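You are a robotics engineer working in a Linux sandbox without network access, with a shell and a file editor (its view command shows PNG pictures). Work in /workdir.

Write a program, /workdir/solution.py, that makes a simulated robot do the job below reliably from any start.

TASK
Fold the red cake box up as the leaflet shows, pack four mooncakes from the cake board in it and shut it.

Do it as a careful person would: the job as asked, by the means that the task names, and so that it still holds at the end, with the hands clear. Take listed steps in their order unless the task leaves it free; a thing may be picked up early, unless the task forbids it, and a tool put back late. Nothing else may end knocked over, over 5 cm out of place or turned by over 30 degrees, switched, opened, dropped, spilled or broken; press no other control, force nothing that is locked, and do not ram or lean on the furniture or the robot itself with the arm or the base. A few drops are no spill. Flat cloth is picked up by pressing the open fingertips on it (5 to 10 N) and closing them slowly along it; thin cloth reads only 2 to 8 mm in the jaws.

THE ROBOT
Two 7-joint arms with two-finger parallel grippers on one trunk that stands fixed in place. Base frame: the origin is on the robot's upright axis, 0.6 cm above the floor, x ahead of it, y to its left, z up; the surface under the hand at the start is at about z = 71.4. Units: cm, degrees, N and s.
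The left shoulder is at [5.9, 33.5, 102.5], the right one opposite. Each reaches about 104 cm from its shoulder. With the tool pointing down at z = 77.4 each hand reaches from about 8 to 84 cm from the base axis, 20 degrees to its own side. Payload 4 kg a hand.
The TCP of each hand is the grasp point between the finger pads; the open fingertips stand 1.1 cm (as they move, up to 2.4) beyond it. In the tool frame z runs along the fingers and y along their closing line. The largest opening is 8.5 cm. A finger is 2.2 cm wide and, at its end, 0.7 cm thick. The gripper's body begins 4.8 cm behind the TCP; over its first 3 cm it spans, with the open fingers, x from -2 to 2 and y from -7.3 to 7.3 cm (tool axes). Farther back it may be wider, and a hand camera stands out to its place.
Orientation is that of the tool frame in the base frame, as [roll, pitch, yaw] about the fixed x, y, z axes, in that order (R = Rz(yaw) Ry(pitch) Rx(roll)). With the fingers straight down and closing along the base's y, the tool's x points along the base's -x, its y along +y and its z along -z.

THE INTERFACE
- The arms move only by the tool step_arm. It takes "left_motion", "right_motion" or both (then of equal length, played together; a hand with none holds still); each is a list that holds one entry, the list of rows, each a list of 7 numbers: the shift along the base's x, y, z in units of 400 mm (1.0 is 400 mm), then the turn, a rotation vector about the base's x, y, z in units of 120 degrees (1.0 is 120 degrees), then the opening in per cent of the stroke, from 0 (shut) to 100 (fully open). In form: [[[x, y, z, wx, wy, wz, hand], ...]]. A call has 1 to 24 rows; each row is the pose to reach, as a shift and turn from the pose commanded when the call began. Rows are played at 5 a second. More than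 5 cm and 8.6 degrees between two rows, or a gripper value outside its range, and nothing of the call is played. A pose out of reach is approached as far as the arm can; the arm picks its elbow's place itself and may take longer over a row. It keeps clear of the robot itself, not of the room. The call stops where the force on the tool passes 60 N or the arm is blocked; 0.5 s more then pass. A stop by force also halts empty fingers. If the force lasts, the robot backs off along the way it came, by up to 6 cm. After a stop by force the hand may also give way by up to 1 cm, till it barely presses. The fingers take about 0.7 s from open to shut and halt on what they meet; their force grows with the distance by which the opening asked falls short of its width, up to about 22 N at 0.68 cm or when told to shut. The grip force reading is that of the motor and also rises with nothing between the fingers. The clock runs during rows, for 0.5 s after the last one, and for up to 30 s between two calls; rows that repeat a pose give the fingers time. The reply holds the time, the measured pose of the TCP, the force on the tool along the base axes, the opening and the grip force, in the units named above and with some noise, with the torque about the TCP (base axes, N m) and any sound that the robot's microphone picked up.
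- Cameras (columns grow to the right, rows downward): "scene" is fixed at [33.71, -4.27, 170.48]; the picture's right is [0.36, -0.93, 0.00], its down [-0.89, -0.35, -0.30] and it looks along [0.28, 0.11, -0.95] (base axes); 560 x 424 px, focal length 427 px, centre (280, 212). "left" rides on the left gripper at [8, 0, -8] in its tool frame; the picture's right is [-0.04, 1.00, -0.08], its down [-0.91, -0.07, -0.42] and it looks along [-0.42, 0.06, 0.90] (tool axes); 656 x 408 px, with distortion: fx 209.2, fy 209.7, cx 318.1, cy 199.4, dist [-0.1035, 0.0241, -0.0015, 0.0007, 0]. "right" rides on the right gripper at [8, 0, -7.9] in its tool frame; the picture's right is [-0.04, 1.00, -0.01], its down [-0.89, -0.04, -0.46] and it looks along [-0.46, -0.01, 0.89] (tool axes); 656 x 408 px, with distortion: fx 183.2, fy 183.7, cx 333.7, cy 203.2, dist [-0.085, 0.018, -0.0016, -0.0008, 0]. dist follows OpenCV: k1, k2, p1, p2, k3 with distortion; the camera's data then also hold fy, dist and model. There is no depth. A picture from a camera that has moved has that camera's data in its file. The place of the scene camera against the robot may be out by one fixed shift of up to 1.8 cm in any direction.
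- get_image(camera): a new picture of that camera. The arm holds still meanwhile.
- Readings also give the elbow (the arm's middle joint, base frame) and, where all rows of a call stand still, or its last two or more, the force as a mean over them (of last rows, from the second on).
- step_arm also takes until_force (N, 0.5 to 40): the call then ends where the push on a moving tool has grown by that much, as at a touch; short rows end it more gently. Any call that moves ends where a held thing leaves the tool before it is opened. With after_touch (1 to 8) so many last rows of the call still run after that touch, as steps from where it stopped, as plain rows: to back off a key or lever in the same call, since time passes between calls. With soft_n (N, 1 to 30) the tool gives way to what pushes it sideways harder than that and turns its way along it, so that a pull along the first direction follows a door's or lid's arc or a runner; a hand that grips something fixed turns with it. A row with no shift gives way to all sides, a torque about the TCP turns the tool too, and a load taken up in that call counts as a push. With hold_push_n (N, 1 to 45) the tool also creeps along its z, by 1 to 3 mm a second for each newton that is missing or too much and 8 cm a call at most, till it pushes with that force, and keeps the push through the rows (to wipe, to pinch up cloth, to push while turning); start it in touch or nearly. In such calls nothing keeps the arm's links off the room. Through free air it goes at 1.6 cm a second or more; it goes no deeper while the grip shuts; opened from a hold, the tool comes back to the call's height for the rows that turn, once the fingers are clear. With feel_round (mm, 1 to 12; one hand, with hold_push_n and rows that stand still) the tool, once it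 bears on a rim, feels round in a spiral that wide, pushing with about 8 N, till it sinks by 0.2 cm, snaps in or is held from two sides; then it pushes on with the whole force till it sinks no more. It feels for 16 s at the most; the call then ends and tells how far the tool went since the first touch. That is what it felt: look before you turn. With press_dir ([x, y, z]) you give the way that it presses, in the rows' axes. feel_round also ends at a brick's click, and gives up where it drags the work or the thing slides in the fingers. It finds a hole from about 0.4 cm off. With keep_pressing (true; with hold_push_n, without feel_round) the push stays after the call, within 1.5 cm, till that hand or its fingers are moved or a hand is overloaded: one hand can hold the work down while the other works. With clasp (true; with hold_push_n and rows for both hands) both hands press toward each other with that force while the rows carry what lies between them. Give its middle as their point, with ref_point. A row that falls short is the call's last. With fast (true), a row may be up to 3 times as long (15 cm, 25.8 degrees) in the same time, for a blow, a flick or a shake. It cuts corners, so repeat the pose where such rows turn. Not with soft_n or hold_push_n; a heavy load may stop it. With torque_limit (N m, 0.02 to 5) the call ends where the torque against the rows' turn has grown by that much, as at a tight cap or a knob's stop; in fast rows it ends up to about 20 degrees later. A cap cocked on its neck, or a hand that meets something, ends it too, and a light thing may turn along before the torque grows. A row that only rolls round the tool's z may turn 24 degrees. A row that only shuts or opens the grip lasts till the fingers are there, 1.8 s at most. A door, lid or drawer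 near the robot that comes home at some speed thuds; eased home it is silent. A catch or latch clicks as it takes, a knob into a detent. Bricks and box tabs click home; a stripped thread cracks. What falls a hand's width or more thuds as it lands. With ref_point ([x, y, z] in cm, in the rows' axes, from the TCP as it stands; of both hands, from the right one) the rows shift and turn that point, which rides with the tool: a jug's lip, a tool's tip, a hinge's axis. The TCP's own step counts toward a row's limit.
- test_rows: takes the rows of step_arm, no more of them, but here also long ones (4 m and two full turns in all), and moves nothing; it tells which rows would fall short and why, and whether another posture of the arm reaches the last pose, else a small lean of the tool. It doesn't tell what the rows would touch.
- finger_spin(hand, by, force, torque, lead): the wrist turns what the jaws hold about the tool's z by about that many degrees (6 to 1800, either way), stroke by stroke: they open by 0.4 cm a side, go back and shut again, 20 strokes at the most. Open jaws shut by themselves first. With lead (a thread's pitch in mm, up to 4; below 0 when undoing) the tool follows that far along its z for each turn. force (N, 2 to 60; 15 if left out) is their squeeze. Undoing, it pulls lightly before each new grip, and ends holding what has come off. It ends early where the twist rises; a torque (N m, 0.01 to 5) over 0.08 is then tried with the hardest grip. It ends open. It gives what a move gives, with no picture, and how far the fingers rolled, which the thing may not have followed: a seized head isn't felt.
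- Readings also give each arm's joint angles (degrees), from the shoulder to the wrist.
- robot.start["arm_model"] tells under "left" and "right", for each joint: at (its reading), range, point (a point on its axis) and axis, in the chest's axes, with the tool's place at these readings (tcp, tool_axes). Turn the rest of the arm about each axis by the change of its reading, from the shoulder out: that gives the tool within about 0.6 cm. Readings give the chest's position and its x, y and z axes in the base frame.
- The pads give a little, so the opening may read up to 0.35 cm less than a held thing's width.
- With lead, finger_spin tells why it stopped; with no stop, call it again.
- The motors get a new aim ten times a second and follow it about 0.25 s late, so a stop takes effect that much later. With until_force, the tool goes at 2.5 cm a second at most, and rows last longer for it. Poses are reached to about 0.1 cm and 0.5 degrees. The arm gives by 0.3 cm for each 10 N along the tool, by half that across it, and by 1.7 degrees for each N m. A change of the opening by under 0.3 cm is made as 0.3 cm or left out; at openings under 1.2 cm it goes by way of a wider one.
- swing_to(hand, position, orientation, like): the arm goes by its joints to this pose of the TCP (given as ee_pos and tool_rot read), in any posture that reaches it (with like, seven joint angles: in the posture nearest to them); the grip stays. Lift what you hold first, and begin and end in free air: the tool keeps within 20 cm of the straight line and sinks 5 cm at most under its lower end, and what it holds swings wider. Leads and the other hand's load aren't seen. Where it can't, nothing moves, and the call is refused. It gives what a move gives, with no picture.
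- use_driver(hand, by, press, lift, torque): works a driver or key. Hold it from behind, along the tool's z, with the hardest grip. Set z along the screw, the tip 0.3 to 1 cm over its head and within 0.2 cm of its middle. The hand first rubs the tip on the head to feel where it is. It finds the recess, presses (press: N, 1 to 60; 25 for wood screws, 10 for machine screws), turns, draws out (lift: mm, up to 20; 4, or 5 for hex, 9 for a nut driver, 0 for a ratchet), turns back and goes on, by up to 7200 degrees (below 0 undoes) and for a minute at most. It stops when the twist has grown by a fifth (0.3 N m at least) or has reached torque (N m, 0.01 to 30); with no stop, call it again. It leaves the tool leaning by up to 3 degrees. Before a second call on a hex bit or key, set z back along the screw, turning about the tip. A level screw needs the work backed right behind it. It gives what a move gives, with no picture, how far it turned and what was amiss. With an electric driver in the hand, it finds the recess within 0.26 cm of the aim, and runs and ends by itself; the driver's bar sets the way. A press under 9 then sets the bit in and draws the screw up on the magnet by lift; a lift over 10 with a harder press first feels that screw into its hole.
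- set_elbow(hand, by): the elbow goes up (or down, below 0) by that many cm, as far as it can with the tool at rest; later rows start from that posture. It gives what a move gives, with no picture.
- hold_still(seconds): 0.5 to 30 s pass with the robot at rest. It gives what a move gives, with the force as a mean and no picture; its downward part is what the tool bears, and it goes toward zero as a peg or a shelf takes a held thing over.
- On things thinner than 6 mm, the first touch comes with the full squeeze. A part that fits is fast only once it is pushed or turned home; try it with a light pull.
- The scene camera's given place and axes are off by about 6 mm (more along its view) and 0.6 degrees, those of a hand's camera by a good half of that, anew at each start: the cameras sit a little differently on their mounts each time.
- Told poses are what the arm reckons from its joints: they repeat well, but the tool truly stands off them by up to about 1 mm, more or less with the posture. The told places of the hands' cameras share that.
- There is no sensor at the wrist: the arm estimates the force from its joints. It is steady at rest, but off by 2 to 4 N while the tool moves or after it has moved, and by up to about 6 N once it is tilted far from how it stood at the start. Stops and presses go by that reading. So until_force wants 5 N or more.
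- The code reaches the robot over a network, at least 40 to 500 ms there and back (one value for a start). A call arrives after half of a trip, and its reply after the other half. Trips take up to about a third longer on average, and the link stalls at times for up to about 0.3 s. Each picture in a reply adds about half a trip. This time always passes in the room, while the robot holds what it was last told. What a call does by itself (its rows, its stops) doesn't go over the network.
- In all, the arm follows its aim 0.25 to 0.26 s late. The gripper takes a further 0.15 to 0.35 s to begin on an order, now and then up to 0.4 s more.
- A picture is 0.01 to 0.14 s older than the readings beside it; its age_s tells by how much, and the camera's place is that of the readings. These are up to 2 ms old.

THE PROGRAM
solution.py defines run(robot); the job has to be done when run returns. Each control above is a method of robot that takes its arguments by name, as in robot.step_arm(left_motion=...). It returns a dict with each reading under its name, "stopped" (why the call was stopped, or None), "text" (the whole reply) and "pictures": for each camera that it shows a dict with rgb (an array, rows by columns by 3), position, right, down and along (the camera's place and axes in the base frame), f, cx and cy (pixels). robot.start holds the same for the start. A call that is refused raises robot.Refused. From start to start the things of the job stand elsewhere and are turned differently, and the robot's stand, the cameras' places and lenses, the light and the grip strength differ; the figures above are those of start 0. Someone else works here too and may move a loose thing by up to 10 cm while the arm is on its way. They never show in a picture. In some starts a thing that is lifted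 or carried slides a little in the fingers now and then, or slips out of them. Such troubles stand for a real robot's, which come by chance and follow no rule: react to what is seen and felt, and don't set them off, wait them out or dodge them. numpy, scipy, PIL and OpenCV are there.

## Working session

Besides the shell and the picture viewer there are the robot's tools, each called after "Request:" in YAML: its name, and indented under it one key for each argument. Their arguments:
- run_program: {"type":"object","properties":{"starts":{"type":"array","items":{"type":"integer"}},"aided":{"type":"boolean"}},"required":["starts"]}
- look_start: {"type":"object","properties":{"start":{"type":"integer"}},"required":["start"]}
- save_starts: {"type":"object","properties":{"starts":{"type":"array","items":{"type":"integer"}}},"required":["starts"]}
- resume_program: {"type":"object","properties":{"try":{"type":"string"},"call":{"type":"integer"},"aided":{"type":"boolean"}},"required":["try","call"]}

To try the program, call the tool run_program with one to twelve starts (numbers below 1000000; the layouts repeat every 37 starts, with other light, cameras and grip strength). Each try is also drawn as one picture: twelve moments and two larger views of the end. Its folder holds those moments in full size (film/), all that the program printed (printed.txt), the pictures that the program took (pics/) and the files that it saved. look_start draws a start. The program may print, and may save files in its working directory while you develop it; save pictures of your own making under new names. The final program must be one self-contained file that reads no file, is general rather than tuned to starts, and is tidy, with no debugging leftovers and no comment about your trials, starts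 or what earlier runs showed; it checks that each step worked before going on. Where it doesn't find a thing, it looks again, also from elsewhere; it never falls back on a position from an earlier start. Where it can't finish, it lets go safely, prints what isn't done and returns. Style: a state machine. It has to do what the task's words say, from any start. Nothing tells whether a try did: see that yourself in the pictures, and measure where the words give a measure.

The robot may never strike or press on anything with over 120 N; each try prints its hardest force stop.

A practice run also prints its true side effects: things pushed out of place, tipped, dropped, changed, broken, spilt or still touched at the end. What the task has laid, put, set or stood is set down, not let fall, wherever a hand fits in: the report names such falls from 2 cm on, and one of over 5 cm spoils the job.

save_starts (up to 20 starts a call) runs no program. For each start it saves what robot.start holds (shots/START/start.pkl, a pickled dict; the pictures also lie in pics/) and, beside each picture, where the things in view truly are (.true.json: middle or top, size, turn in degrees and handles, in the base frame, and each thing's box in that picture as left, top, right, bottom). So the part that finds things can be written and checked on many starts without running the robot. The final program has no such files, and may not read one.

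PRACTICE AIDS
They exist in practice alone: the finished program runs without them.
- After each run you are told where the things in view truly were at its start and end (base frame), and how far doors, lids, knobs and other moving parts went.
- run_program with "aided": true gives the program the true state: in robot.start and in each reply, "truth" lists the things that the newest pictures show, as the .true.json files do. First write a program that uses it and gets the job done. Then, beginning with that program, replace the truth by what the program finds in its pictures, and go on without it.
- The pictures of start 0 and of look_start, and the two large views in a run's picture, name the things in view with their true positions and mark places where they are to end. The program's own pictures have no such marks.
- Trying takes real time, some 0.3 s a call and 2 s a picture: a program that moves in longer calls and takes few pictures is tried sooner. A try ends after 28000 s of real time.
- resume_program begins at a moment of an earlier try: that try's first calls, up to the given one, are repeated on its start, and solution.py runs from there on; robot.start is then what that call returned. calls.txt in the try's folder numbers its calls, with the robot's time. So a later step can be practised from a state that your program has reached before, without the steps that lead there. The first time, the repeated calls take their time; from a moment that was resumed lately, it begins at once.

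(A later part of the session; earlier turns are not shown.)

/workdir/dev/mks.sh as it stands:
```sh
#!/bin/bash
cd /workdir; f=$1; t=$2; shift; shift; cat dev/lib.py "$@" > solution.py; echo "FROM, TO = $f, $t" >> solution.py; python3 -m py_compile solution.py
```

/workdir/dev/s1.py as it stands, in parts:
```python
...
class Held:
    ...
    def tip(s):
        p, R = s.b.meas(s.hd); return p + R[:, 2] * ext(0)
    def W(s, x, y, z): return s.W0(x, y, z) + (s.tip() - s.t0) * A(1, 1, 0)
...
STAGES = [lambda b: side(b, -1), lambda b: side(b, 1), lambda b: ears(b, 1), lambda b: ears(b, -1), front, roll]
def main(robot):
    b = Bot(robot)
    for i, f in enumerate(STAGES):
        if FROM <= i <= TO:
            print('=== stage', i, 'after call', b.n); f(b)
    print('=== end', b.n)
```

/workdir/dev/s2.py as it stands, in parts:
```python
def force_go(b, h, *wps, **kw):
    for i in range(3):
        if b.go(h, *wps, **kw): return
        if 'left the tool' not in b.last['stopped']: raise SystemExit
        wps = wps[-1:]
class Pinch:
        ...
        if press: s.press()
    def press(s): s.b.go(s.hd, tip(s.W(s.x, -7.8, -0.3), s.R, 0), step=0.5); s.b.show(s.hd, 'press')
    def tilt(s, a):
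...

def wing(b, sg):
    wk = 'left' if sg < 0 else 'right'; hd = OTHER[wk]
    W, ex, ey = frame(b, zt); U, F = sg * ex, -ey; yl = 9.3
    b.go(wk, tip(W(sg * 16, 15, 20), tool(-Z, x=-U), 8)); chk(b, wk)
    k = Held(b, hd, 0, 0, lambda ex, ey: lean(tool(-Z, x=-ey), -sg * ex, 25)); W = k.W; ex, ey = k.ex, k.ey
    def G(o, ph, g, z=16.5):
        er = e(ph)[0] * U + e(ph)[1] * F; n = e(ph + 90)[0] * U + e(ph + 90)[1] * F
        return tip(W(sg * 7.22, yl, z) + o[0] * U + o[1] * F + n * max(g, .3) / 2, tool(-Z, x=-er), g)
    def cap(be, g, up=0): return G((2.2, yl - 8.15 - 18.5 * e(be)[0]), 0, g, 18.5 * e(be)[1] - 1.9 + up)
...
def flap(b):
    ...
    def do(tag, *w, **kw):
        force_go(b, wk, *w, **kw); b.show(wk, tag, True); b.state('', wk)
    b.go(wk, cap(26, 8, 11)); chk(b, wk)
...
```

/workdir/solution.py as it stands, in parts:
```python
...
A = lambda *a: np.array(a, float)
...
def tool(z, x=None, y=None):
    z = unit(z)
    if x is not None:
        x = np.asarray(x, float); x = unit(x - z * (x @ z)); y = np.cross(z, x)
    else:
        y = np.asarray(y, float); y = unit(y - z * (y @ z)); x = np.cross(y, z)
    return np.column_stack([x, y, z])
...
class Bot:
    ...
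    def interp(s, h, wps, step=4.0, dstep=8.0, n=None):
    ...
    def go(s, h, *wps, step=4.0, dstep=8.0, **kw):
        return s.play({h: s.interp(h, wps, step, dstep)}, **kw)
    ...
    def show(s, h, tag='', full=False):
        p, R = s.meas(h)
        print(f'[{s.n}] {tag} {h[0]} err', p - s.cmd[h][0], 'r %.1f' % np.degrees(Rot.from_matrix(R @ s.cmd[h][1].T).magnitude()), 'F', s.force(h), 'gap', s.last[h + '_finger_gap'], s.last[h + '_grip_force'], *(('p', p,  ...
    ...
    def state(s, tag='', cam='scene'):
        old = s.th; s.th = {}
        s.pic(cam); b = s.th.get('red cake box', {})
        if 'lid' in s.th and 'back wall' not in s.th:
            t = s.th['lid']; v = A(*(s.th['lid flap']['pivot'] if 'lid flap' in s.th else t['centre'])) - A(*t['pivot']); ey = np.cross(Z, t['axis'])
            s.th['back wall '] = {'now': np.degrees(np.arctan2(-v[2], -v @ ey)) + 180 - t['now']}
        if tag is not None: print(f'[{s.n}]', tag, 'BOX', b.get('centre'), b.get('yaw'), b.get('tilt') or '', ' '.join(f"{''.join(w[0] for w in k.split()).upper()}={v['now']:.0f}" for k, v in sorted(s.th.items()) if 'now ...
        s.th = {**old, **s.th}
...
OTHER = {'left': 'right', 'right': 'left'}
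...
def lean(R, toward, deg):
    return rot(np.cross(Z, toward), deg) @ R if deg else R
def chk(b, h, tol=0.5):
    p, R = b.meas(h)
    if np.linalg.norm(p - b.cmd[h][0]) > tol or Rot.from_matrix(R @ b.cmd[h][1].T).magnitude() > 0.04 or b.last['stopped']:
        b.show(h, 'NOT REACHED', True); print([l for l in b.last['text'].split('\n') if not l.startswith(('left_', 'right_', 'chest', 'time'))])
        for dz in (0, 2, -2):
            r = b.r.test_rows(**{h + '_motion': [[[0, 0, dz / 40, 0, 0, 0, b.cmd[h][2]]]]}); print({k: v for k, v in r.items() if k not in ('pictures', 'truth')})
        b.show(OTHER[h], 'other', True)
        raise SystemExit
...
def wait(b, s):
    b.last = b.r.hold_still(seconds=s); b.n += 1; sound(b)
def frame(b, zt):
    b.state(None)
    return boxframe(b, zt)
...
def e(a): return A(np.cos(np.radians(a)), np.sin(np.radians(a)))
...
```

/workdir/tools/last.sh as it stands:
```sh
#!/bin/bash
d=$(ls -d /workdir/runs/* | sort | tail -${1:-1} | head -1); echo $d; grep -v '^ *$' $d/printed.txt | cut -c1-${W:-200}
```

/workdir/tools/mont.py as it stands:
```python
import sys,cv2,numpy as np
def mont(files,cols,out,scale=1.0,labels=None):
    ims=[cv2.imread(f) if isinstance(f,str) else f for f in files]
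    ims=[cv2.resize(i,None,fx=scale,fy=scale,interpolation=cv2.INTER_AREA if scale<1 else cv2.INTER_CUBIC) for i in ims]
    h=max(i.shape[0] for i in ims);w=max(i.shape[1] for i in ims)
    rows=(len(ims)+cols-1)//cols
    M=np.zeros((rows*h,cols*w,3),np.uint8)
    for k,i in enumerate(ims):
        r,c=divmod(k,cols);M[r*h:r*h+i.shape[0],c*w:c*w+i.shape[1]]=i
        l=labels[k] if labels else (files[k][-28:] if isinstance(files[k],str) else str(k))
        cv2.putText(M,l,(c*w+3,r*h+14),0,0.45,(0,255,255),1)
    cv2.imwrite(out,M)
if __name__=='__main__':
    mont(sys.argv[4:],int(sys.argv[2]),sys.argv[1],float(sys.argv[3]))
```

```bash
cd /workdir && tools/last.sh
```

```text
/workdir/runs/033_start33
=== stage 7 after call 0
[8] down l err [ 0.    0.06 -0.01] r 0.5 F [-1.1  1.5 -0.4] gap 7.99 0.1
[9]  BOX [49.8, 6.5, 71.7] -89.0  BW=31 FW=89 IW=93 LBE=90 LLW=1 LS=91 L=-1 RBE=91 RS=90 WT=86
[10] up l err [-0.02  0.04 -0.06] r 0.5 F [-0.4 -2.8  1.1] gap 2.95 0.2
[11]  BOX [49.8, 6.6, 71.7] -89.0  BW=81
[12] grip l err [ 0.03  0.01 -0.04] r 0.5 F [-2.6 -0.6  2. ] gap 0.29 90.4
[13]  BOX [49.8, 6.6, 71.7] -89.0  BW=78 LLW=0
[14] 20 l err [-0.    0.05 -0.03] r 0.4 F [-2.5 -1.2  1.6] gap 0.29 89.6
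[15]  BOX [49.8, 6.6, 71.7] -89.0  BW=77 LLW=19
[16] 60 l err [-0.08  0.05 -0.03] r 0.3 F [-3.1 -4.  -0.2] gap 0.29 90.4
[17]  BOX [49.9, 6.7, 71.7] -88.0  BW=76 LLW=59
[18] 100 l err [-0.05 -0.04 -0.04] r 0.6 F [-3.1 -4.4  2.3] gap 0.29 90.3
[19]  BOX [49.9, 6.7, 71.7] -88.0  LLW=99 L=14
[21] back l err [-0.03  0.03 -0.09] r 0.5 F [-3.  -3.3  0.8] gap 0.29 90.1
[22]  BOX [49.9, 6.7, 71.7] -88.0  BW=74 LLW=67
[23] open l err [0.06 0.18 0.06] r 0.6 F [-1.1  1.4  1.8] gap 6.01 2.1
[24]  BOX [49.9, 6.7, 71.7] -88.0  BW=76 LLW=71 L=8
[25] round l err [0.09 0.23 0.04] r 0.6 F [-3.3  4.6  1.7] gap 6.98 0.0
[26]  BOX [49.9, 6.7, 71.7] -88.0  LLW=72
[27] round2 l err [0.11 0.56 0.01] r 0.3 F [-2.3  6.4  0. ] gap 6.98 0.0
[28]  BOX [50.1, 6.5, 71.7] -90.0  BW=74 LLW=76
[29] in l err [0.35 0.96 0.09] r 0.9 F [ 2.  11.5  4.3] gap 6.95 0.1
[30]  BOX [50.5, 5.7, 71.7] -100.0  BW=77 LFE=90 LLW=94
[31] 60 l err [0.33 0.85 0.01] r 0.7 F [ 1.7 10.8  3.2] gap 5.11 0.1
[32]  BOX [50.5, 5.7, 71.7] -102.0  BW=75 LLW=98
[33] 90 l err [ 0.21  0.65 -0.02] r 0.6 F [0.2 9.1 1.2] gap 4.25 0.0
[34]  BOX [50.5, 5.7, 71.7] -102.0  LLW=96 LF=-1
[35] 120 l err [ 0.13  0.42 -0.01] r 0.2 F [0.2 5.7 3.1] gap 3.13 0.0
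[36]  BOX [50.5, 5.7, 71.7] -102.0  
[37] 145 l err [ 0.12  0.42 -0.02] r 0.1 F [-0.6  2.9  3.3] gap 2.02 0.0
[38]  BOX [50.5, 5.7, 71.7] -102.0  LLW=94
[39] 168 l err [ 0.09  0.27 -0.02] r 0.3 F [-0.6  2.1  2.2] gap 0.83 0.1
[40]  BOX [50.5, 5.8, 71.7] -102.0  LLW=96
[41] flat l err [0.09 0.22 0.02] r 0.3 F [-1.8  1.2  1.3] gap 0.0 85.7
[42]  BOX [50.4, 5.8, 71.7] -102.0  BW=73
[44] rel l err [0.12 0.19 0.03] r 0.4 F [0.3 1.7 2.3] gap 6.01 0.2
[45]  BOX [50.4, 5.9, 71.7] -102.0  LLW=95
[46] off l err [ 0.    0.05 -0.  ] r 0.3 F [-2.  -1.2  1. ] gap 6.01 0.0
[47]  BOX [50.4, 6.0, 71.7] -102.0  BW=32 LLW=55 L=-1
=== stage 8 after call 48
[56] down r err [-0.03 -0.02  0.05] r 0.4 F [ 0.8  0.9 -1.1] gap 8.03 0.0
[57]  BOX [49.8, 5.9, 71.7] -102.0  
[58] up r err [ 0.   -0.06  0.01] r 0.3 F [ 0.4 -0.2 -0.8] gap 3.02 0.5
[59]  BOX [49.8, 5.9, 71.7] -102.0  BW=81
[60] grip r err [-0.   -0.04 -0.06] r 0.5 F [-3.   0.2 -1.5] gap 0.32 90.1
[61]  BOX [49.9, 5.8, 71.7] -102.0  BW=79
[62] 20 r err [-0.03 -0.06 -0.09] r 0.8 F [-0.4 -0.9 -0.5] gap 0.29 90.1
[63]  BOX [49.9, 5.8, 71.7] -102.0  BW=78 RLW=19
[64] 60 r err [-0.05 -0.07 -0.09] r 0.9 F [-1.1 -1.  -1.1] gap 0.29 89.8
[65]  BOX [49.9, 5.8, 71.7] -102.0  BW=77 RLW=59
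[66] 100 r err [-0.02 -0.02 -0.09] r 0.7 F [-1.7 -2.4 -1.4] gap 0.29 90.3
[67]  BOX [49.9, 5.8, 71.7] -101.0  L=12 RLW=100
[69] back r err [ 0.06 -0.03 -0.07] r 1.0 F [-1.8  0.1 -0.3] gap 0.29 90.0
[70]  BOX [49.9, 5.8, 71.7] -101.0  RLW=68
[71] open r err [ 0.03 -0.03  0.18] r 0.3 F [ 1.2 -0.5  0.6] gap 6.05 1.8
[72]  BOX [50.0, 5.8, 71.7] -101.0  L=9 RLW=69
[73] round r err [ 0.03 -0.15  0.08] r 0.2 F [-0.6 -1.   1.1] gap 7.06 0.0
[74]  BOX [50.0, 5.8, 71.7] -101.0  
[75] round2 r err [-0.01  0.03  0.03] r 0.4 F [-1.5  1.8 -1.9] gap 7.06 0.1
[76]  BOX [50.2, 6.0, 71.7] -100.0  BW=79 LF=1 RLW=54
[77] in r err [ 0.4  -0.98  0.19] r 0.9 F [ -1.  -13.9   3.4] gap 6.98 0.1
[78]  BOX [50.9, 6.7, 71.7] -92.0  BW=81 RFE=90
[79] 60 r err [ 0.42 -0.98  0.16] r 0.9 F [  0.1 -13.4   1.9] gap 5.15 0.1
[80]  BOX [51.0, 6.8, 71.7] -90.0  
[81] 90 r err [ 0.45 -0.96  0.13] r 1.1 F [  1.  -12.3   3.1] gap 4.25 0.0
[82]  BOX [51.0, 6.8, 71.7] -90.0  
[83] 120 r err [ 0.39 -1.02  0.09] r 1.0 F [ -0.4 -13.3   1.6] gap 3.1 8.9
[84]  BOX [51.0, 6.8, 71.7] -90.0  BW=79 RLW=65
[85] 145 r err [ 0.26 -0.86 -0.03] r 1.2 F [ -0.8 -11.2   0.9] gap 2.2 23.6
[86]  BOX [51.1, 6.8, 71.7] -88.0  BW=75 RLW=74
[87] 168 r err [ 0.13 -0.66 -0.12] r 1.1 F [-1.5 -8.3 -0.5] gap 1.3 31.9
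[88]  BOX [51.1, 6.8, 71.7] -85.0  BW=71 RLW=77
[89] flat r err [ 0.28 -0.85 -0.1 ] r 1.2 F [-2.  -9.8 -0.9] gap 0.79 76.5
[90]  BOX [51.1, 6.8, 71.7] -83.0  BW=69 RLW=70
[92] rel r err [ 0.15 -0.21  0.04] r 0.4 F [ 1.1 -3.3  0.8] gap 6.05 0.0
[93]  BOX [51.0, 6.6, 71.7] -83.0  BW=73 RLW=86
[94] off r err [ 0.04 -0.03  0.02] r 0.3 F [-0.2  0.1  0.1] gap 6.05 0.1
[95]  BOX [50.9, 6.5, 71.7] -83.0  BW=34 L=5
=== stage 9 after call 96
[104] down l err [-0.04  0.05 -0.02] r 0.3 F [-2.1 -1.   1.8] gap 8.03 0.1 p [74.74 10.91 80.91] q [  4  70 -31  36  16  71  65] el [45.48, 31.0, 116.81]
[105]  BOX [50.1, 6.3, 71.7] -83.0  BW=27 L=4 RS=92
[106] up l err [-0.05  0.09 -0.02] r 0.4 F [-1.4 -0.6  2.6] gap 3.02 0.1 p [58.25  9.34 94.8 ] q [ -3  41 -37  76  12  62  53] el [33.31, 35.11, 134.38]
[107]  BOX [50.1, 6.3, 71.7] -83.0  BW=75 L=12
[108] grip l err [-0.02  0.05 -0.01] r 0.3 F [-2.3 -0.3  4.3] gap 0.29 89.7 p [59.19  9.44 94.89] q [ -3  42 -37  73  12  63  54] el [33.9, 35.01, 133.92]
[109]  BOX [50.1, 6.3, 71.7] -83.0  BW=76 L=13
[110] 30 l err [-0.07  0.03 -0.04] r 0.4 F [-4.5  0.4  1.3] gap 0.29 90.2 p [65.63 10.16 93.18] q [ -1  47 -34  67  16  60  56] el [36.39, 34.18, 131.61]
[111]  BOX [50.1, 6.4, 71.7] -83.0  BW=56 L=12 LF=28
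[112] 70 l err [-0.1  -0.03 -0.05] r 0.3 F [-2.8 -0.4  1.7] gap 0.29 90.0 p [73.09 10.98 86.41] q [  0  54 -30  65  22  46  58] el [40.0, 33.31, 127.3]
[113]  BOX [50.2, 6.3, 71.7] -83.0  BW=30 L=6 LF=69
[114] 110 l err [-0.06 -0.05  0.06] r 0.3 F [ 0.2 -2.7  4.6] gap 0.29 89.7 p [73.32 10.98 82.42] q [ 31  50  18  99  26 -15  36] el [33.79, 16.89, 129.61]
[115]  BOX [50.4, 6.4, 71.7] -83.0  BW=21 L=4 LF=109
[116] 130 l err [-0.2  -0.1  -0.03] r 0.6 F [-4.6 -2.7  1.9] gap 0.29 90.7 p [73.43 10.98 79.89] q [ 46  62  36 107   5 -40  42] el [32.7, 6.61, 121.6]
[117]  BOX [50.4, 6.4, 71.7] -84.0  BW=16 LF=129
[118] 140 l err [-0.23 -0.1  -0.02] r 0.4 F [-4.8 -2.8  3.4] gap 0.29 90.3 p [73.47 10.98 78.6 ] q [ 49  70  39 108  -5 -51  45] el [32.41, 3.31, 116.29]
[119]  BOX [50.4, 6.4, 71.7] -84.0  BW=14 LF=139
[120] 147 l err [-0.24 -0.09  0.08] r 0.6 F [-2.8  0.5  4.9] gap 0.29 90.0 p [73.47 11.   77.91] q [ 51  76  40 108 -13 -57  46] el [32.2, 1.61, 112.48]
[121]  BOX [50.5, 6.3, 71.7] -83.0  BW=7 L=10 LF=144
[123] back l err [-0.13  0.03 -0.29] r 0.4 F [-6.5 -1.7  2.7] gap 0.29 90.0 p [74.17 11.17 83.97] q [  1  53 -28  74  30  31  50] el [39.61, 32.91, 127.8]
[124]  BOX [50.4, 6.3, 71.7] -83.0  BW=22 L=6 LF=85
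[125] open l err [-0.05  0.1  -0.07] r 0.5 F [-1.2  0.5  2.5] gap 2.02 0.1 p [70.09 10.74 91.78] q [  0  43 -30  80  28  36  49] el [34.61, 33.59, 133.29]
[126]  BOX [50.4, 6.3, 71.7] -83.0  
[128]  BOX [49.8, 5.8, 71.7] -82.0  BW=21
=== end 128
```

```bash
cd /workdir && L=($(ls runs/033_start33/pics/*left.png)); R=($(ls runs/033_start33/pics/*right.png)); python3 tools/mont.py v/a.png 4 0.55 ${L[7]} ${L[8]} ${L[9]} ${L[10]} ${R[7]} ${R[8]} ${R[9]} ${R[10]} ${R[13]} ${R[16]} ${L[-3]} ${L[-1]}
```

```text
(no output)
```

View /workdir/v/a.png

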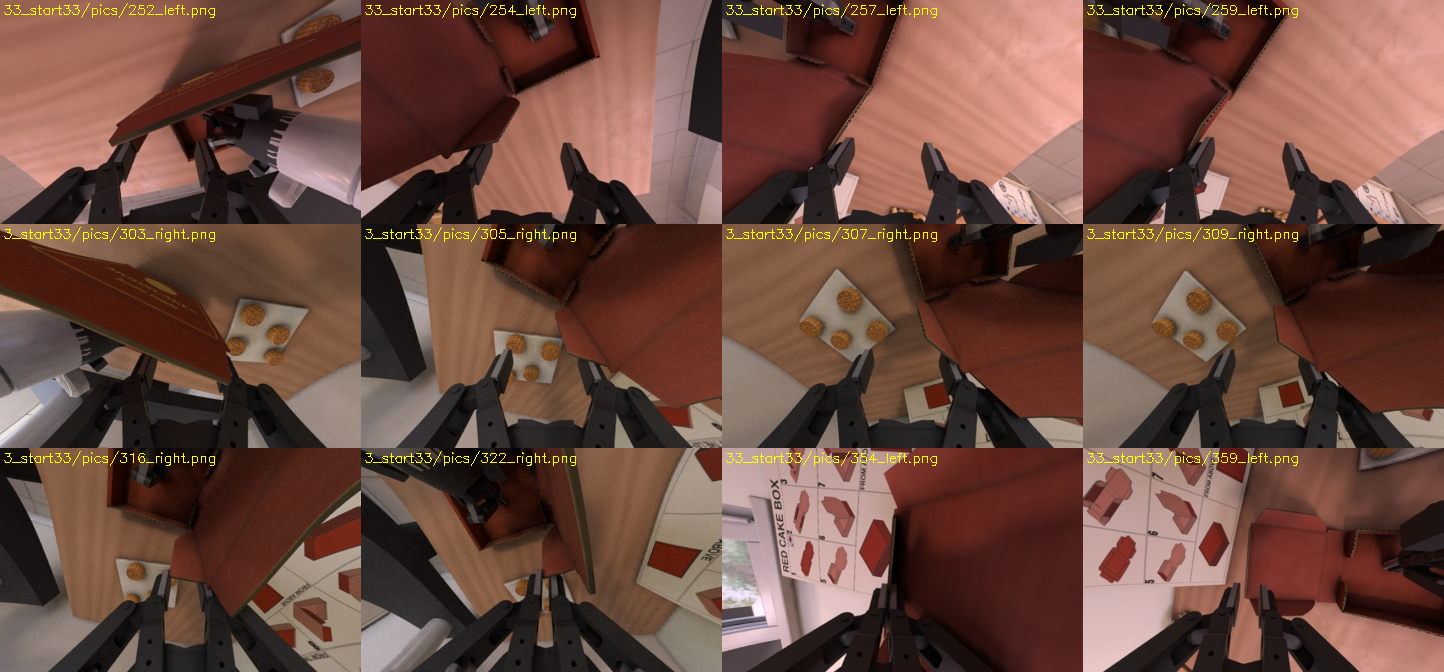

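```bash
cd /workdir && python3 - <<'E'
s=open('dev/s2.py').read()
open('dev/s2_old.py','w').write(s)
a=s.index("def wing(b, sg)")
s=s[:a]+"""class LidHeld(Held):
    def __init__(s, b, hd, fr, x=0, rho=12):
        s.b, s.hd = b, hd; s.W0, s.ex, s.ey = fr
        s.R = lean(tool(-Z, x=-s.ey), s.ex if hd == 'right' else -s.ex, 25)
        s.arc = lambda a, d=0: tip(s.W0(x, *(A(8.15, 1 + d) + rho * e(a))), s.R)
        b.go(hd, s.arc(50, 3), s.arc(50)); chk(b, hd)
        b.go(hd, *[s.arc(a) for a in range(45, -1, -5)], step=1.1); b.show(hd, 'lid'); s.t0 = s.W0(x, 8.15 + rho, 1)
        b.go(hd, s.arc(0, -2.5), step=.6); b.show(hd, 'lid pressed')
    def off(s):
        s.b.go(s.hd, *[s.arc(a) for a in range(0, 51, 5)], s.arc(50, 5), step=1.1)
def wing(b, sg):
    wk = 'left' if sg < 0 else 'right'; hd = OTHER[wk]
    fr = W, ex, ey = frame(b, zt); U = sg * ex; Rw = tool(-Z, x=-U)
    H = W(sg * 7.22, 20.5, 0)
    def P(u, z, t=35):
        R = lean(Rw, U, t); return tip(H + u * U + z * Z - 1.1 * R[:, 0], R)
    def do(tag, *w, **kw):
        force_go(b, wk, *w, **kw); b.show(wk, tag); b.state('', wk)
    b.go(wk, tip(W(sg * 16, 0, 12), Rw), P(7, 8), P(6, 3)); chk(b, wk); do('under', P(2.1, 1.5), step=2)
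    k = LidHeld(b, hd, fr); b.show(wk); b.state('pressed', wk)
    H = k.W(sg * 7.22, 20.5, 0)
    def arc(th): return P(*(A(0, .15) + 2.8 * e(th) - .15 * e(th + 90)), np.interp(th, [60, 110], [35, 20]))
    do(90, *[arc(t) for t in np.linspace(35, 90, 8)], step=.7)
    do(160, *[arc(t) for t in np.linspace(97, 160, 8)], step=.7)
    do(175, arc(175), step=.7); wait(b, 4)
    do('rel', arc(140), arc(115), arc(90), arc(70), P(7, 9, 20), step=1.5)
    k.off(); b.state('off', wk)
    b.go(wk, tip(W(sg * 16, 8, 14), tool(-Z, x=-ey)))
def flap(b):
    wk, hd = 'left', 'right'
    fr = W, ex, ey = frame(b, zt); Rw = tool(-Z, x=-ey)
    H = W(0, 27.75, 0)
    def P(x, u, z, t):
        R = lean(Rw, -ex, t); return tip(H + x * ex + u * ey + z * Z - 1.1 * R[:, 0], R)
    def do(tag, *w, **kw):
        force_go(b, wk, *w, **kw); b.show(wk, tag); b.state('', wk)
    b.go(wk, tip(W(-16, 8, 12), Rw), P(-14, 1.6, 6, 45)); chk(b, wk); do('under', P(-8, 1.6, .9, 45), P(-4.6, 1.6, .8, 45), step=2); b.show(wk, full=True)
    k = LidHeld(b, hd, fr, 0, 13); b.show(wk); b.state('pressed', wk)
    H = k.W(0, 27.75, 0)
    def arc(th): return P(np.interp(th, [45, 100], [-4.4, -3]), *(A(0, .15) + np.interp(th, [30, 80], [1.9, 2.7]) * e(th) - .15 * e(th + 90)), np.interp(th, [35, 95], [45, 20]))
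    do(90, *[arc(t) for t in np.linspace(30, 90, 8)], step=.7)
    do(160, *[arc(t) for t in np.linspace(97, 160, 8)], step=.7)
    do(172, arc(172), step=.7); wait(b, 4)
    do('rel', arc(140), arc(115), arc(90), P(-3, 1, 3.5, 20), P(-3, 1, 7, 20), P(-15, 0, 9, 20), step=1.5)
    k.off(); b.state('off', wk)
    b.go(wk, tip(W(-16, 8, 14), tool(-Z, x=-ey)))
STAGES += [raise_lid, lambda b: wing(b, 1), lambda b: wing(b, -1), flap]
"""
open('dev/s2.py','w').write(s)
E
dev/mks.sh 7 9 dev/s1.py dev/s2.py; python3 - <<'E'
s=open('/workdir/solution.py').read()
s=s.replace("    b = Bot(robot)\n","    b = Bot(robot); W, ex, ey = frame(b, zt); b.go('left', tip(W(-16, 8, 14), tool(-Z, x=-ey)))\n")
open('/workdir/solution.py','w').write(s)
E
```

```text
(no output)
```

Request:
resume_program:
  try: "031_start33"
  call: 189
  aided: true

```text
start 33: the program ran to its end; ended at 399 s after 47 calls; force stops 0; side effects: none; picture: runs/034_start33/film.png
truly, at the start (base frame, cm): red cake box middle [48.4, 5.7, 71.7], turned -88.0 degrees; mooncake middle [49.7, -16.3, 74.1], turned 116.0 degrees; red cake box inside top [48.5, 5.7, 71.8], turned -88.0 degrees; mooncake middle [58.5, -15.6, 74.1], turned -158.0 degrees; mooncake middle [49.7, -29.2, 74.1], turned 38.0 degrees; mooncake middle [56.2, -25.2, 74.1], turned -35.0 degrees; red cake box left side middle [48.1, 15.5, 71.7], turned to 0.0 degrees (shut 90.0, open 0.0); red cake box left front ear middle [37.6, 15.2, 71.7], turned to -0.0 degrees (shut 90.0, open 0.0); red cake box front wall middle [38.0, 5.4, 71.7], turned to -0.0 degrees (shut 90.0, open 0.0); cake board middle [53.7, -22.5, 72.1], turned 101.0 degrees; red cake box wall top middle [35.6, 5.3, 71.7], turned to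 -0.0 degrees (shut 90.0, open 0.0); red cake box inner wall middle [33.1, 5.3, 71.7], turned to 0.0 degrees (shut 90.0, open 0.0); red cake box left back ear middle [58.4, 15.7, 71.7], turned to 0.0 degrees (shut 90.0, open 0.0); red cake box back wall middle [58.7, 6.0, 71.7], turned to -0.0 degrees (shut 90.0, open 0.0); red cake box right side middle [48.6, -4.1, 71.7], turned to 0.0 degrees (shut 90.0, open 0.0); red cake box right front ear middle [38.1, -4.4, 71.7], turned to -0.0 degrees (shut 90.0, open 0.0)
truly, at the end (base frame, cm): red cake box middle [49.5, 7.0, 71.7], turned -91.0 degrees; mooncake middle [49.7, -16.3, 74.1], turned 116.0 degrees; red cake box inside top [49.7, 7.0, 71.8], turned -91.0 degrees; mooncake middle [58.5, -15.6, 74.1], turned -158.0 degrees; mooncake middle [49.7, -29.2, 74.1], turned 38.0 degrees; mooncake middle [56.2, -25.2, 74.1], turned -35.0 degrees; red cake box lid middle [68.1, 6.7, 77.6], turned to -0.9 degrees (shut 90.0, open 0.0); red cake box right lid wing middle [67.4, -0.4, 79.2], turned to 93.5 degrees (shut 90.0, open 0.0); red cake box left lid wing middle [68.3, 15.5, 78.0], turned to 9.0 degrees (shut 90.0, open 0.0); red cake box lid flap middle [76.2, 6.6, 82.2], turned to 0.1 degrees (shut 90.0, open 0.0); red cake box back wall middle [59.6, 6.8, 72.8], turned to 30.4 degrees (shut 90.0, open 0.0); red cake box right back ear middle [57.2, 1.7, 73.8], turned to 90.7 degrees (shut 90.0, open 0.0); red cake box left back ear middle [57.4, 12.1, 73.8], turned to 89.9 degrees (shut 90.0, open 0.0); red cake box right side middle [49.4, -0.6, 73.8], turned to 90.1 degrees (shut 90.0, open 0.0); red cake box left side middle [49.7, 14.6, 73.8], turned to 90.7 degrees (shut 90.0, open 0.0); red cake box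 wall top middle [41.7, 7.1, 76.0], turned to 86.3 degrees (shut 90.0, open 0.0)
truly, parts that move: red cake box left side turns from 90 (shut) to 0 (open) degrees: 0 at the start, 0 to 90.7 on the way, 90.7 at the end; red cake box left front ear turns from 90 (shut) to 0 (open) degrees: -0 at the start, -0 to -0 on the way, -0 at the end; red cake box front wall turns from 90 (shut) to 0 (open) degrees: -0 at the start, -0 to 89.3 on the way, 89.3 at the end; red cake box wall top turns from 90 (shut) to 0 (open) degrees: -0 at the start, -0 to 86.4 on the way, 86.3 at the end; red cake box inner wall turns from 90 (shut) to 0 (open) degrees: 0 at the start, 0 to 92.7 on the way, 92.7 at the end; red cake box left back ear turns from 90 (shut) to 0 (open) degrees: 0 at the start, 0 to 90.3 on the way, 89.9 at the end; red cake box back wall turns from 90 (shut) to 0 (open) degrees: -0 at the start, -0 to 34.9 on the way, 30.4 at the end; red cake box right side turns from 90 (shut) to 0 (open) degrees: 0 at the start, 0 to 90.1 on the way, 90.1 at the end
```

```bash
cd /workdir && tools/last.sh
```

```text
/workdir/runs/034_start33
=== stage 7 after call 2
[5] under r err [ 0.    0.05 -0.08] r 0.2 F [-2.7  2.1 -0.2] gap 0.0 76.9
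[6]  BOX [49.6, 6.3, 71.7] -89.0  BW=35 LBE=90 LLW=2 LS=91 RBE=91 RS=90
[8] lid l err [ 0.08 -0.07  0.4 ] r 0.3 F [-2.1  1.5  9. ] gap 0.0 76.0
[9] lid pressed l err [ 0.16 -0.16  1.85] r 0.8 F [-10.    3.8  27.3] gap 0.0 75.9
[9]  r err [-0.1   0.03 -0.15] r 0.3 F [-1.   1.6  0.3] gap 0.0 86.0
[10] pressed BOX [50.8, 7.1, 75.8] -92.0 31 BW=31 RLW=42
[11] 90 r err [ 0.05 -0.22 -0.03] r 0.5 F [-4.3 -4.5 -4.1] gap 0.0 85.7
[12]  BOX [50.9, 7.1, 75.8] -91.0 31 RLW=84
[13] 160 r err [ 0.18 -0.19  0.48] r 0.4 F [-2.4 -4.4  1.8] gap 0.0 85.6
[14]  BOX [50.9, 7.1, 75.8] -91.0 31 RLW=148
[15] 175 r err [ 0.2  -0.11  0.71] r 0.4 F [-3.9 -5.4  3.9] gap 0.0 85.3
[16]  BOX [50.9, 7.1, 75.8] -91.0 31 RLW=160
[18] rel r err [-0.04  0.02  0.03] r 0.2 F [-0.7  2.6 -0.8] gap 0.0 75.9
[19]  BOX [50.9, 7.1, 75.8] -91.0 31 RLW=94
[21] off BOX [49.6, 7.2, 71.7] -92.0  L=-1
=== stage 8 after call 22
[25] under l err [-0.07  0.03  0.01] r 0.5 F [-1.8  1.4  0.9] gap 0.0 76.3
[26]  BOX [49.6, 7.2, 71.7] -92.0  
[28] lid r err [0.05 0.06 0.22] r 0.4 F [-3.6  1.7  3.9] gap 0.0 75.7
[29] lid pressed r err [0.1  0.14 1.8 ] r 0.7 F [-10.1  -1.9  22.7] gap 0.0 75.5
[29]  l err [-0.07  0.07 -0.13] r 0.4 F [0.5 1.5 0.7] gap 0.0 85.8
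[30] pressed BOX [50.7, 7.0, 75.8] -91.0 31 LLW=30 L=0 WT=86
[31] 90 l err [-0.07  0.15 -0.03] r 0.5 F [-1.5  0.1  1.8] gap 0.0 75.9
[32]  BOX [50.7, 7.0, 75.8] -91.0 31 LLW=10
[33] 160 l err [-0.04  0.1  -0.04] r 0.3 F [-0.5 -1.   2.1] gap 0.0 75.8
[34]  BOX [50.7, 7.0, 75.8] -91.0 31 
[35] 175 l err [0.01 0.29 0.54] r 0.2 F [-4.5  2.7 11.3] gap 0.0 86.2
[36]  BOX [50.7, 7.0, 75.8] -91.0 31 LLW=9
[38] rel l err [-0.1   0.11 -0.09] r 0.5 F [-0.7  1.3  2.7] gap 0.0 75.8
[39]  BOX [50.8, 7.0, 75.8] -91.0 31 
[41] off BOX [49.5, 7.0, 71.7] -91.0  L=-1
=== stage 9 after call 42
[44] NOT REACHED l err [-1.76  0.09  0.5 ] r 3.8 F [-2.5  0.7  1.8] gap 0.0 75.9 p [78.01 23.04 79.69] q [ -13   94 -118   17   77   92  175] el [46.52, 44.19, 100.1]
['left hand out of reach, approached as far as the arm can: row 7 (row 7: joint 7 at its end (1 is at the shoulder); short by 1.8 cm and 4.0 degrees)', "left joints allow a turn about the tool's z of:
{'stopped': None, 'text': 'every row is in reach', 'every row is in reach': ''}
{'stopped': None, 'text': 'every row is in reach', 'every row is in reach': ''}
{'stopped': None, 'text': 'every row is in reach', 'every row is in reach': ''}
[44] other r err [ 0.04 -0.03  0.02] r 0.4 F [-0.7  2.6 -2.2] gap 0.0 75.7 p [65.51  6.02 88.9 ] q [  6  66 -56  49  31  66 140] el [44.1, -29.61, 120.1]
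```

```bash
cd /workdir && python3 - <<'E'
s=open('dev/s2.py').read()
old=open('dev/s2_old.py').read()
f=old[old.index("def flap(b)"):old.index("STAGES +=")].replace("def flap(b)","def flap_face(b)").replace("b.show(wk, tag, True); b.state('', wk)","b.show(wk, tag)")
s=s.replace("do('under', P(2.1, 1.5), step=2)","do('under', P(1.3, 1.5), step=2)")
s=s.replace("def arc(th): return P(*(A(0, .15) + 2.8 * e(th) - .15 * e(th + 90)), np.interp(th, [60, 110], [35, 20]))","def arc(th): return P(*(A(0, .15) + np.interp(th, [50, 90, 150], [1.9, 2.4, 2.7]) * e(th) - .15 * e(th + 90)), np.interp(th, [60, 110], [35, 20]))")
s=s.replace("np.linspace(35, 90, 8)","np.linspace(55, 90, 6)").replace("do(175, arc(175), step=.7)","do(175, arc(175), P(-2.7, -.3, 20), step=.7)")
s=s.replace("STAGES += [raise_lid, lambda b: wing(b, 1), lambda b: wing(b, -1), flap]",f+"STAGES += [raise_lid, lambda b: wing(b, 1), lambda b: wing(b, -1), flap_face]")
open('dev/s2.py','w').write(s)
E
dev/mks.sh 8 9 dev/s1.py dev/s2.py
```

```text
(no output)
```

Request:
resume_program:
  try: "034_start33"
  call: 211
  aided: true

```text
start 33: the program ran to its end; ended at 440 s after 41 calls; force stops 0; side effects: none; picture: runs/035_start33/film.png
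truly, at the start (base frame, cm): red cake box middle [48.4, 5.7, 71.7], turned -88.0 degrees; mooncake middle [49.7, -16.3, 74.1], turned 116.0 degrees; red cake box inside top [48.5, 5.7, 71.8], turned -88.0 degrees; mooncake middle [58.5, -15.6, 74.1], turned -158.0 degrees; mooncake middle [49.7, -29.2, 74.1], turned 38.0 degrees; mooncake middle [56.2, -25.2, 74.1], turned -35.0 degrees; red cake box left side middle [48.1, 15.5, 71.7], turned to 0.0 degrees (shut 90.0, open 0.0); red cake box left front ear middle [37.6, 15.2, 71.7], turned to -0.0 degrees (shut 90.0, open 0.0); red cake box front wall middle [38.0, 5.4, 71.7], turned to -0.0 degrees (shut 90.0, open 0.0); cake board middle [53.7, -22.5, 72.1], turned 101.0 degrees; red cake box wall top middle [35.6, 5.3, 71.7], turned to -0.0 degrees (shut 90.0, open 0.0); red cake box inner wall middle [33.1, 5.3, 71.7], turned to 0.0 degrees (shut 90.0, open 0.0); red cake box left back ear middle [58.4, 15.7, 71.7], turned to 0.0 degrees (shut 90.0, open 0.0); red cake box back wall middle [58.7, 6.0, 71.7], turned to -0.0 degrees (shut 90.0, open 0.0); red cake box right side middle [48.6, -4.1, 71.7], turned to 0.0 degrees (shut 90.0, open 0.0); red cake box right front ear middle [38.1, -4.4, 71.7], turned to -0.0 degrees (shut 90.0, open 0.0)
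truly, at the end (base frame, cm): red cake box middle [49.3, 5.7, 71.7], turned -88.0 degrees; mooncake middle [49.7, -16.3, 74.1], turned 116.0 degrees; red cake box inside top [49.5, 5.7, 71.8], turned -88.0 degrees; mooncake middle [58.5, -15.6, 74.1], turned -158.0 degrees; mooncake middle [49.7, -29.2, 74.1], turned 38.0 degrees; red cake box right side middle [49.5, -1.9, 73.8], turned to 91.6 degrees (shut 90.0, open 0.0); red cake box wall top middle [41.5, 5.5, 76.0], turned to 86.3 degrees (shut 90.0, open 0.0); red cake box inner wall middle [41.8, 5.5, 73.9], turned to 92.7 degrees (shut 90.0, open 0.0); red cake box right back ear middle [57.2, 0.8, 73.7], turned to 90.7 degrees (shut 90.0, open 0.0); red cake box right front ear middle [41.6, 0.6, 73.7], turned to 89.6 degrees (shut 90.0, open 0.0); red cake box front wall middle [41.1, 5.5, 73.8], turned to 89.3 degrees (shut 90.0, open 0.0); red cake box left side middle [49.1, 13.3, 73.8], turned to 90.7 degrees (shut 90.0, open 0.0); red cake box left back ear middle [57.0, 11.1, 73.8], turned to 89.9 degrees (shut 90.0, open 0.0); red cake box lid flap middle [75.7, 6.5, 79.4], turned to 83.7 degrees (shut 90.0, open 0.0); red cake box back wall middle [59.5, 6.0, 72.4], turned to 18.5 degrees (shut 90.0, open 0.0); red cake box left lid wing middle [68.4, 13.3, 77.0], turned to 94.0 degrees (shut 90.0, open 0.0)
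truly, parts that move: red cake box left side turns from 90 (shut) to 0 (open) degrees: 0 at the start, 0 to 90.7 on the way, 90.7 at the end; red cake box left front ear turns from 90 (shut) to 0 (open) degrees: -0 at the start, -0 to -0 on the way, -0 at the end; red cake box front wall turns from 90 (shut) to 0 (open) degrees: -0 at the start, -0 to 89.3 on the way, 89.3 at the end; red cake box wall top turns from 90 (shut) to 0 (open) degrees: -0 at the start, -0 to 86.4 on the way, 86.3 at the end; red cake box inner wall turns from 90 (shut) to 0 (open) degrees: 0 at the start, 0 to 92.7 on the way, 92.7 at the end; red cake box left back ear turns from 90 (shut) to 0 (open) degrees: 0 at the start, 0 to 90.3 on the way, 89.9 at the end; red cake box back wall turns from 90 (shut) to 0 (open) degrees: -0 at the start, -0 to 80.2 on the way, 18.5 at the end; red cake box right side turns from 90 (shut) to 0 (open) degrees: 0 at the start, 0 to 91.8 on the way, 91.6 at the end
```

```bash
cd /workdir && tools/last.sh
```

```text
/workdir/runs/035_start33
=== stage 8 after call 0
[3] under l err [0.04 0.05 0.04] r 0.3 F [-2.1  2.   0.6] gap 0.0 76.1
[4]  BOX [49.6, 7.2, 71.7] -92.0  BW=30 LBE=90 LLW=2 LS=91 L=-1 RBE=91 RLW=94 RS=90
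[6] lid r err [-0.04  0.24  0.67] r 0.1 F [-4.2  0.9  9.1] gap 0.0 76.7
[7] lid pressed r err [0.09 0.38 1.79] r 0.6 F [-7.3 -0.4 23.6] gap 0.0 76.5
[7]  l err [-0.07  0.01 -0.15] r 0.3 F [-1.2  0.3  1.4] gap 0.0 85.5
[8] pressed BOX [50.7, 6.4, 75.9] -89.0 31 LLW=52 L=0 WT=86
[9] 90 l err [ 0.02  0.38 -0.22] r 0.6 F [ 0.7  4.5 -6.7] gap 0.0 85.7
[10]  BOX [50.7, 6.4, 75.9] -89.0 31 LLW=72
[11] 160 l err [0.14 0.42 0.55] r 0.6 F [-1.8  4.8  3.8] gap 0.0 85.9
[12]  BOX [50.7, 6.5, 75.9] -89.0 31 LLW=141
[13] 175 l err [0.18 0.23 1.34] r 0.4 F [-7.1  5.4 15.9] gap 0.0 85.8
[14]  BOX [50.7, 6.5, 75.9] -89.0 31 LLW=161
[16] rel l err [0.05 0.05 0.03] r 0.4 F [-0.6 -2.9  1.1] gap 0.0 75.9
[17]  BOX [50.8, 6.5, 75.9] -89.0 31 LLW=94
[19] off BOX [49.4, 6.4, 71.7] -89.0  L=-1
=== stage 9 after call 20
[28] down l err [ 0.02 -0.01  0.02] r 0.2 F [-2.9 -0.9  0.3] gap 8.03 0.0
[29] up l err [-0.03  0.02 -0.02] r 0.2 F [-1.7 -0.7 -0.5] gap 2.95 0.1
[30] grip l err [ 0.   -0.01 -0.07] r 0.2 F [-2.6 -2.   2.2] gap 0.29 89.9
[31] 30 l err [-0.03  0.01 -0.1 ] r 0.6 F [-3.5 -0.7  0.6] gap 0.29 90.4
[32] 70 l err [-0.1   0.   -0.01] r 0.6 F [-5.1 -1.8  2.8] gap 0.29 90.8
[33] 110 l err [ 0.01 -0.06  0.21] r 0.5 F [-3.5 -2.2  3.1] gap 0.29 90.2
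[34] 130 l err [-0.1  -0.13  0.16] r 0.4 F [-5.2 -2.   3.5] gap 0.29 90.5
[35] 140 l err [-0.09 -0.08  0.24] r 0.5 F [-2.8 -3.   4.7] gap 0.29 89.9
[36] 147 l err [-0.18 -0.17  0.43] r 1.1 F [-7.5 -1.9  5.9] gap 0.29 89.9
[38] back l err [-0.05 -0.01 -0.17] r 0.4 F [-4.4 -1.2  1.1] gap 0.29 89.8
[39] open l err [-0.05  0.12  0.03] r 0.2 F [-2.  -2.2  2.5] gap 2.02 0.1
[41]  BOX [49.3, 5.7, 71.7] -88.0  BW=18 FW=89 IW=93 LF=84 RFE=90 RS=92
=== end 41
```

```bash
cd /workdir && cat > dev/s3.py <<'E'
def shut(b):
    W, ex, ey = frame(b, zt); wk, hd = 'left', 'right'
    Rw = lean(tool(-Z, x=ex), -ex, 55); d = 7.5
    def C(be, di, x=-5.2, dz=0):
        c = A(8.15, .15) + 4.3 * e(be) + d * e(di) + .15 * e(di - 90) + (4 * e(di) - A(0, 4) if di < 90 else 0)
        return tip(W(x, c[0], max(c[1] + dz, .3)) + 1.1 * Rw[:, 0] + .55 * ey, Rw)
    def do(tag, *w, **kw):
        force_go(b, wk, *w, **kw); b.show(wk, tag); b.state('', wk)
    b.go(wk, tip(W(-16, 18, 16), tool(-Z, x=ex)), C(15, 15, -13, 6), C(15, 15, -12)); chk(b, wk)
    k = Pinch(b, hd, 0, ln=15)
    do('under', C(15, 15, -6), step=2)
    do('up', *[C(min(t, .75 * t + 12), t) for t in range(20, 91, 10)], step=1.5)
    do('125', C(82, 100), C(84, 112), C(85, 125), step=1.5)
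    force_go(b, hd, tip(W(0, -7.8, .6), k.R)); force_go(b, hd, *[tip(W(0, -7.8, .8), k.R, 3)] * 4)
    Rs = lean(lean(tool(-Z, x=-ey), ex, 25), -ey, 15)
    b.go(hd, tip(W(0, -7.8, 5.5), k.R, 3), tip(W(2, -14, 6), k.R, 0), tip(W(0, -14, 6), Rs), tip(W(0, -12, 1.5), Rs)); chk(b, hd); b.go(hd, tip(W(0, -9.4, 1.5), Rs), step=1); b.show(hd, 'stop', True)
    for a in ((83, 140), (80, 152), (78, 162), (78, 168), (80, 173), (86, 177), (90, 180), (90, 184)): do(a, C(*a), step=.7)
    do('press', C(90, 184, dz=-.7), step=.5); wait(b, 3)
    do('rel', C(90, 180, dz=2), step=.5); do('rel', C(90, 180, -14, dz=6), step=1); wait(b, 5); b.state('end', wk)
STAGES += [shut]
E
dev/mks.sh 10 10 dev/s1.py dev/s2.py dev/s3.py; tail -1 runs/035_start33/calls.txt
```

```text
252 439.4 s get_image
```

Request:
resume_program:
  try: "035_start33"
  call: 252
  aided: true

```text
start 33: the program ran to its end; ended at 458 s after 10 calls; force stops 1, the hardest at 60 N; side effects: cake box front is still touched; cake box inner is still touched; cake box lid is still touched; picture: runs/036_start33/film.png
truly, at the start (base frame, cm): red cake box middle [48.4, 5.7, 71.7], turned -88.0 degrees; mooncake middle [49.7, -16.3, 74.1], turned 116.0 degrees; red cake box inside top [48.5, 5.7, 71.8], turned -88.0 degrees; mooncake middle [58.5, -15.6, 74.1], turned -158.0 degrees; mooncake middle [49.7, -29.2, 74.1], turned 38.0 degrees; mooncake middle [56.2, -25.2, 74.1], turned -35.0 degrees; red cake box left side middle [48.1, 15.5, 71.7], turned to 0.0 degrees (shut 90.0, open 0.0); red cake box left front ear middle [37.6, 15.2, 71.7], turned to -0.0 degrees (shut 90.0, open 0.0); red cake box front wall middle [38.0, 5.4, 71.7], turned to -0.0 degrees (shut 90.0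, open 0.0); cake board middle [53.7, -22.5, 72.1], turned 101.0 degrees; red cake box wall top middle [35.6, 5.3, 71.7], turned to -0.0 degrees (shut 90.0, open 0.0); red cake box inner wall middle [33.1, 5.3, 71.7], turned to 0.0 degrees (shut 90.0, open 0.0); red cake box left back ear middle [58.4, 15.7, 71.7], turned to 0.0 degrees (shut 90.0, open 0.0); red cake box back wall middle [58.7, 6.0, 71.7], turned to -0.0 degrees (shut 90.0, open 0.0); red cake box right side middle [48.6, -4.1, 71.7], turned to 0.0 degrees (shut 90.0, open 0.0); red cake box right front ear middle [38.1, -4.4, 71.7], turned to -0.0 degrees (shut 90.0, open 0.0)
truly, at the end (base frame, cm): red cake box middle [49.7, 6.0, 71.9], turned -89.0 degrees; mooncake middle [49.7, -16.3, 74.1], turned 116.0 degrees; red cake box inside top [49.9, 6.0, 72.0], turned -89.0 degrees; mooncake middle [58.5, -15.6, 74.1], turned -158.0 degrees; mooncake middle [49.7, -29.2, 74.1], turned 38.0 degrees; mooncake middle [56.2, -25.2, 74.1], turned -35.0 degrees; red cake box inner wall middle [42.2, 5.8, 73.9], turned to 92.1 degrees (shut 90.0, open 0.0); red cake box front wall middle [41.5, 5.8, 73.9], turned to 90.1 degrees (shut 90.0, open 0.0); red cake box wall top middle [41.8, 5.8, 76.0], turned to 88.7 degrees (shut 90.0, open 0.0); red cake box left lid wing middle [56.8, 13.3, 84.3], turned to 93.8 degrees (shut 90.0, open 0.0); red cake box right front ear middle [42.0, 0.9, 73.8], turned to 89.6 degrees (shut 90.0, open 0.0); red cake box lid middle [58.6, 6.2, 84.0], turned to 7.9 degrees (shut 90.0, open 0.0); red cake box lid flap middle [57.0, 6.2, 91.8], turned to 83.5 degrees (shut 90.0, open 0.0); red cake box right side middle [49.9, -1.6, 74.0], turned to 91.6 degrees (shut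 90.0, open 0.0); red cake box left side middle [49.5, 13.6, 74.0], turned to 90.7 degrees (shut 90.0, open 0.0); red cake box left back ear middle [57.4, 11.4, 74.2], turned to 89.9 degrees (shut 90.0, open 0.0)
truly, parts that move: red cake box left side turns from 90 (shut) to 0 (open) degrees: 0 at the start, 0 to 90.7 on the way, 90.7 at the end; red cake box left front ear turns from 90 (shut) to 0 (open) degrees: -0 at the start, -0 to -0 on the way, -0 at the end; red cake box front wall turns from 90 (shut) to 0 (open) degrees: -0 at the start, -0 to 90.2 on the way, 90.1 at the end; red cake box wall top turns from 90 (shut) to 0 (open) degrees: -0 at the start, -0 to 88.7 on the way, 88.7 at the end; red cake box inner wall turns from 90 (shut) to 0 (open) degrees: 0 at the start, 0 to 94.6 on the way, 92.1 at the end; red cake box left back ear turns from 90 (shut) to 0 (open) degrees: 0 at the start, 0 to 89.9 on the way, 89.9 at the end; red cake box back wall turns from 90 (shut) to 0 (open) degrees: -0 at the start, -0 to 80.2 on the way, 14.9 at the end; red cake box right side turns from 90 (shut) to 0 (open) degrees: 0 at the start, 0 to 91.8 on the way, 91.6 at the end
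```

```bash
cd /workdir && tools/last.sh; d=$(ls -d runs/* | tail -1); python3 tools/mont.py v/a.png 4 0.55 $(ls $d/pics/*left.png | tail -12)
```

```text
/workdir/runs/036_start33
=== stage 10 after call 0
[6] pinch r err [-0.03 -0.01  0.01] r 0.1 F [ 0.   1.4 -0.1] gap 0.94 95.8
[7] press r err [0.28 0.32 1.31] r 0.7 F [ 0.1  4.3 17.9] gap 0.94 96.2
[8] under l err [-0.05  0.08  0.01] r 0.2 F [-1.5 -0.6  2.3] gap 0.0 74.8
[9]  BOX [49.7, 6.2, 71.8] -88.0 1 BW=16 FW=90 IW=94 LLW=94 LS=91 L=-1 LF=84 RFE=90 RLW=93 RS=92 WT=87
  call 10 stopped: stopped in row 15 (right hand): the force on the tool passed its limit at 60 N (the readings are from after the stop); the commanded pose is now the measured one
```

View /workdir/v/a.png

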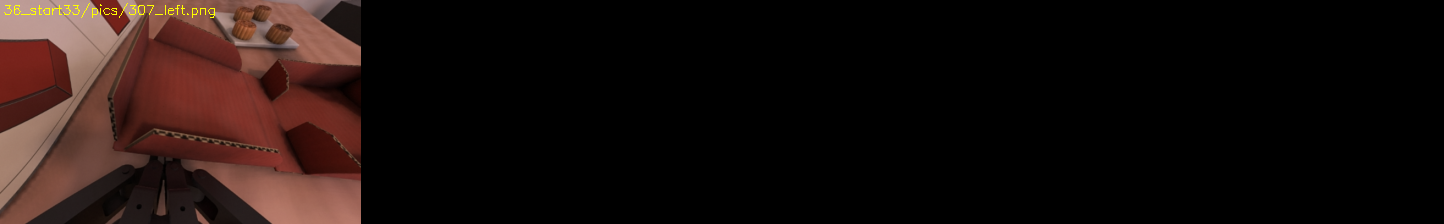

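```bash
cd /workdir && python3 - <<'E'
import cv2
a=cv2.imread('runs/036_start33/film.png')[600:]
cv2.imwrite('v/a.png',a)
E
```

```text
(no output)
```

View /workdir/v/a.png

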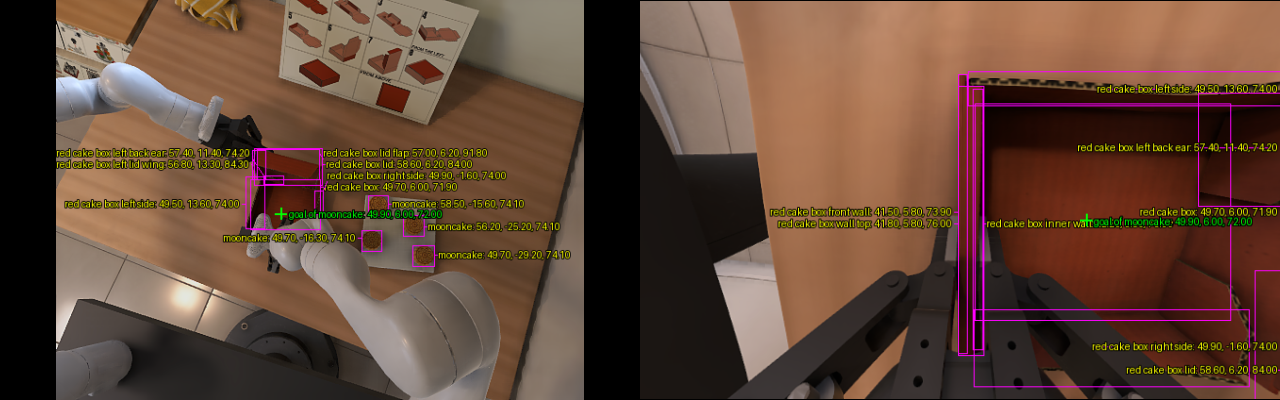

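```bash
cd /workdir && sed -i 's/tip(s.W(s.x, -7.8, -0.3), s.R, 0), step=0.5)/tip(s.W(s.x, -7.8, 0.6), s.R, 0), step=0.5)/' dev/s2.py && dev/mks.sh 10 10 dev/s1.py dev/s2.py dev/s3.py
```

```text
(no output)
```

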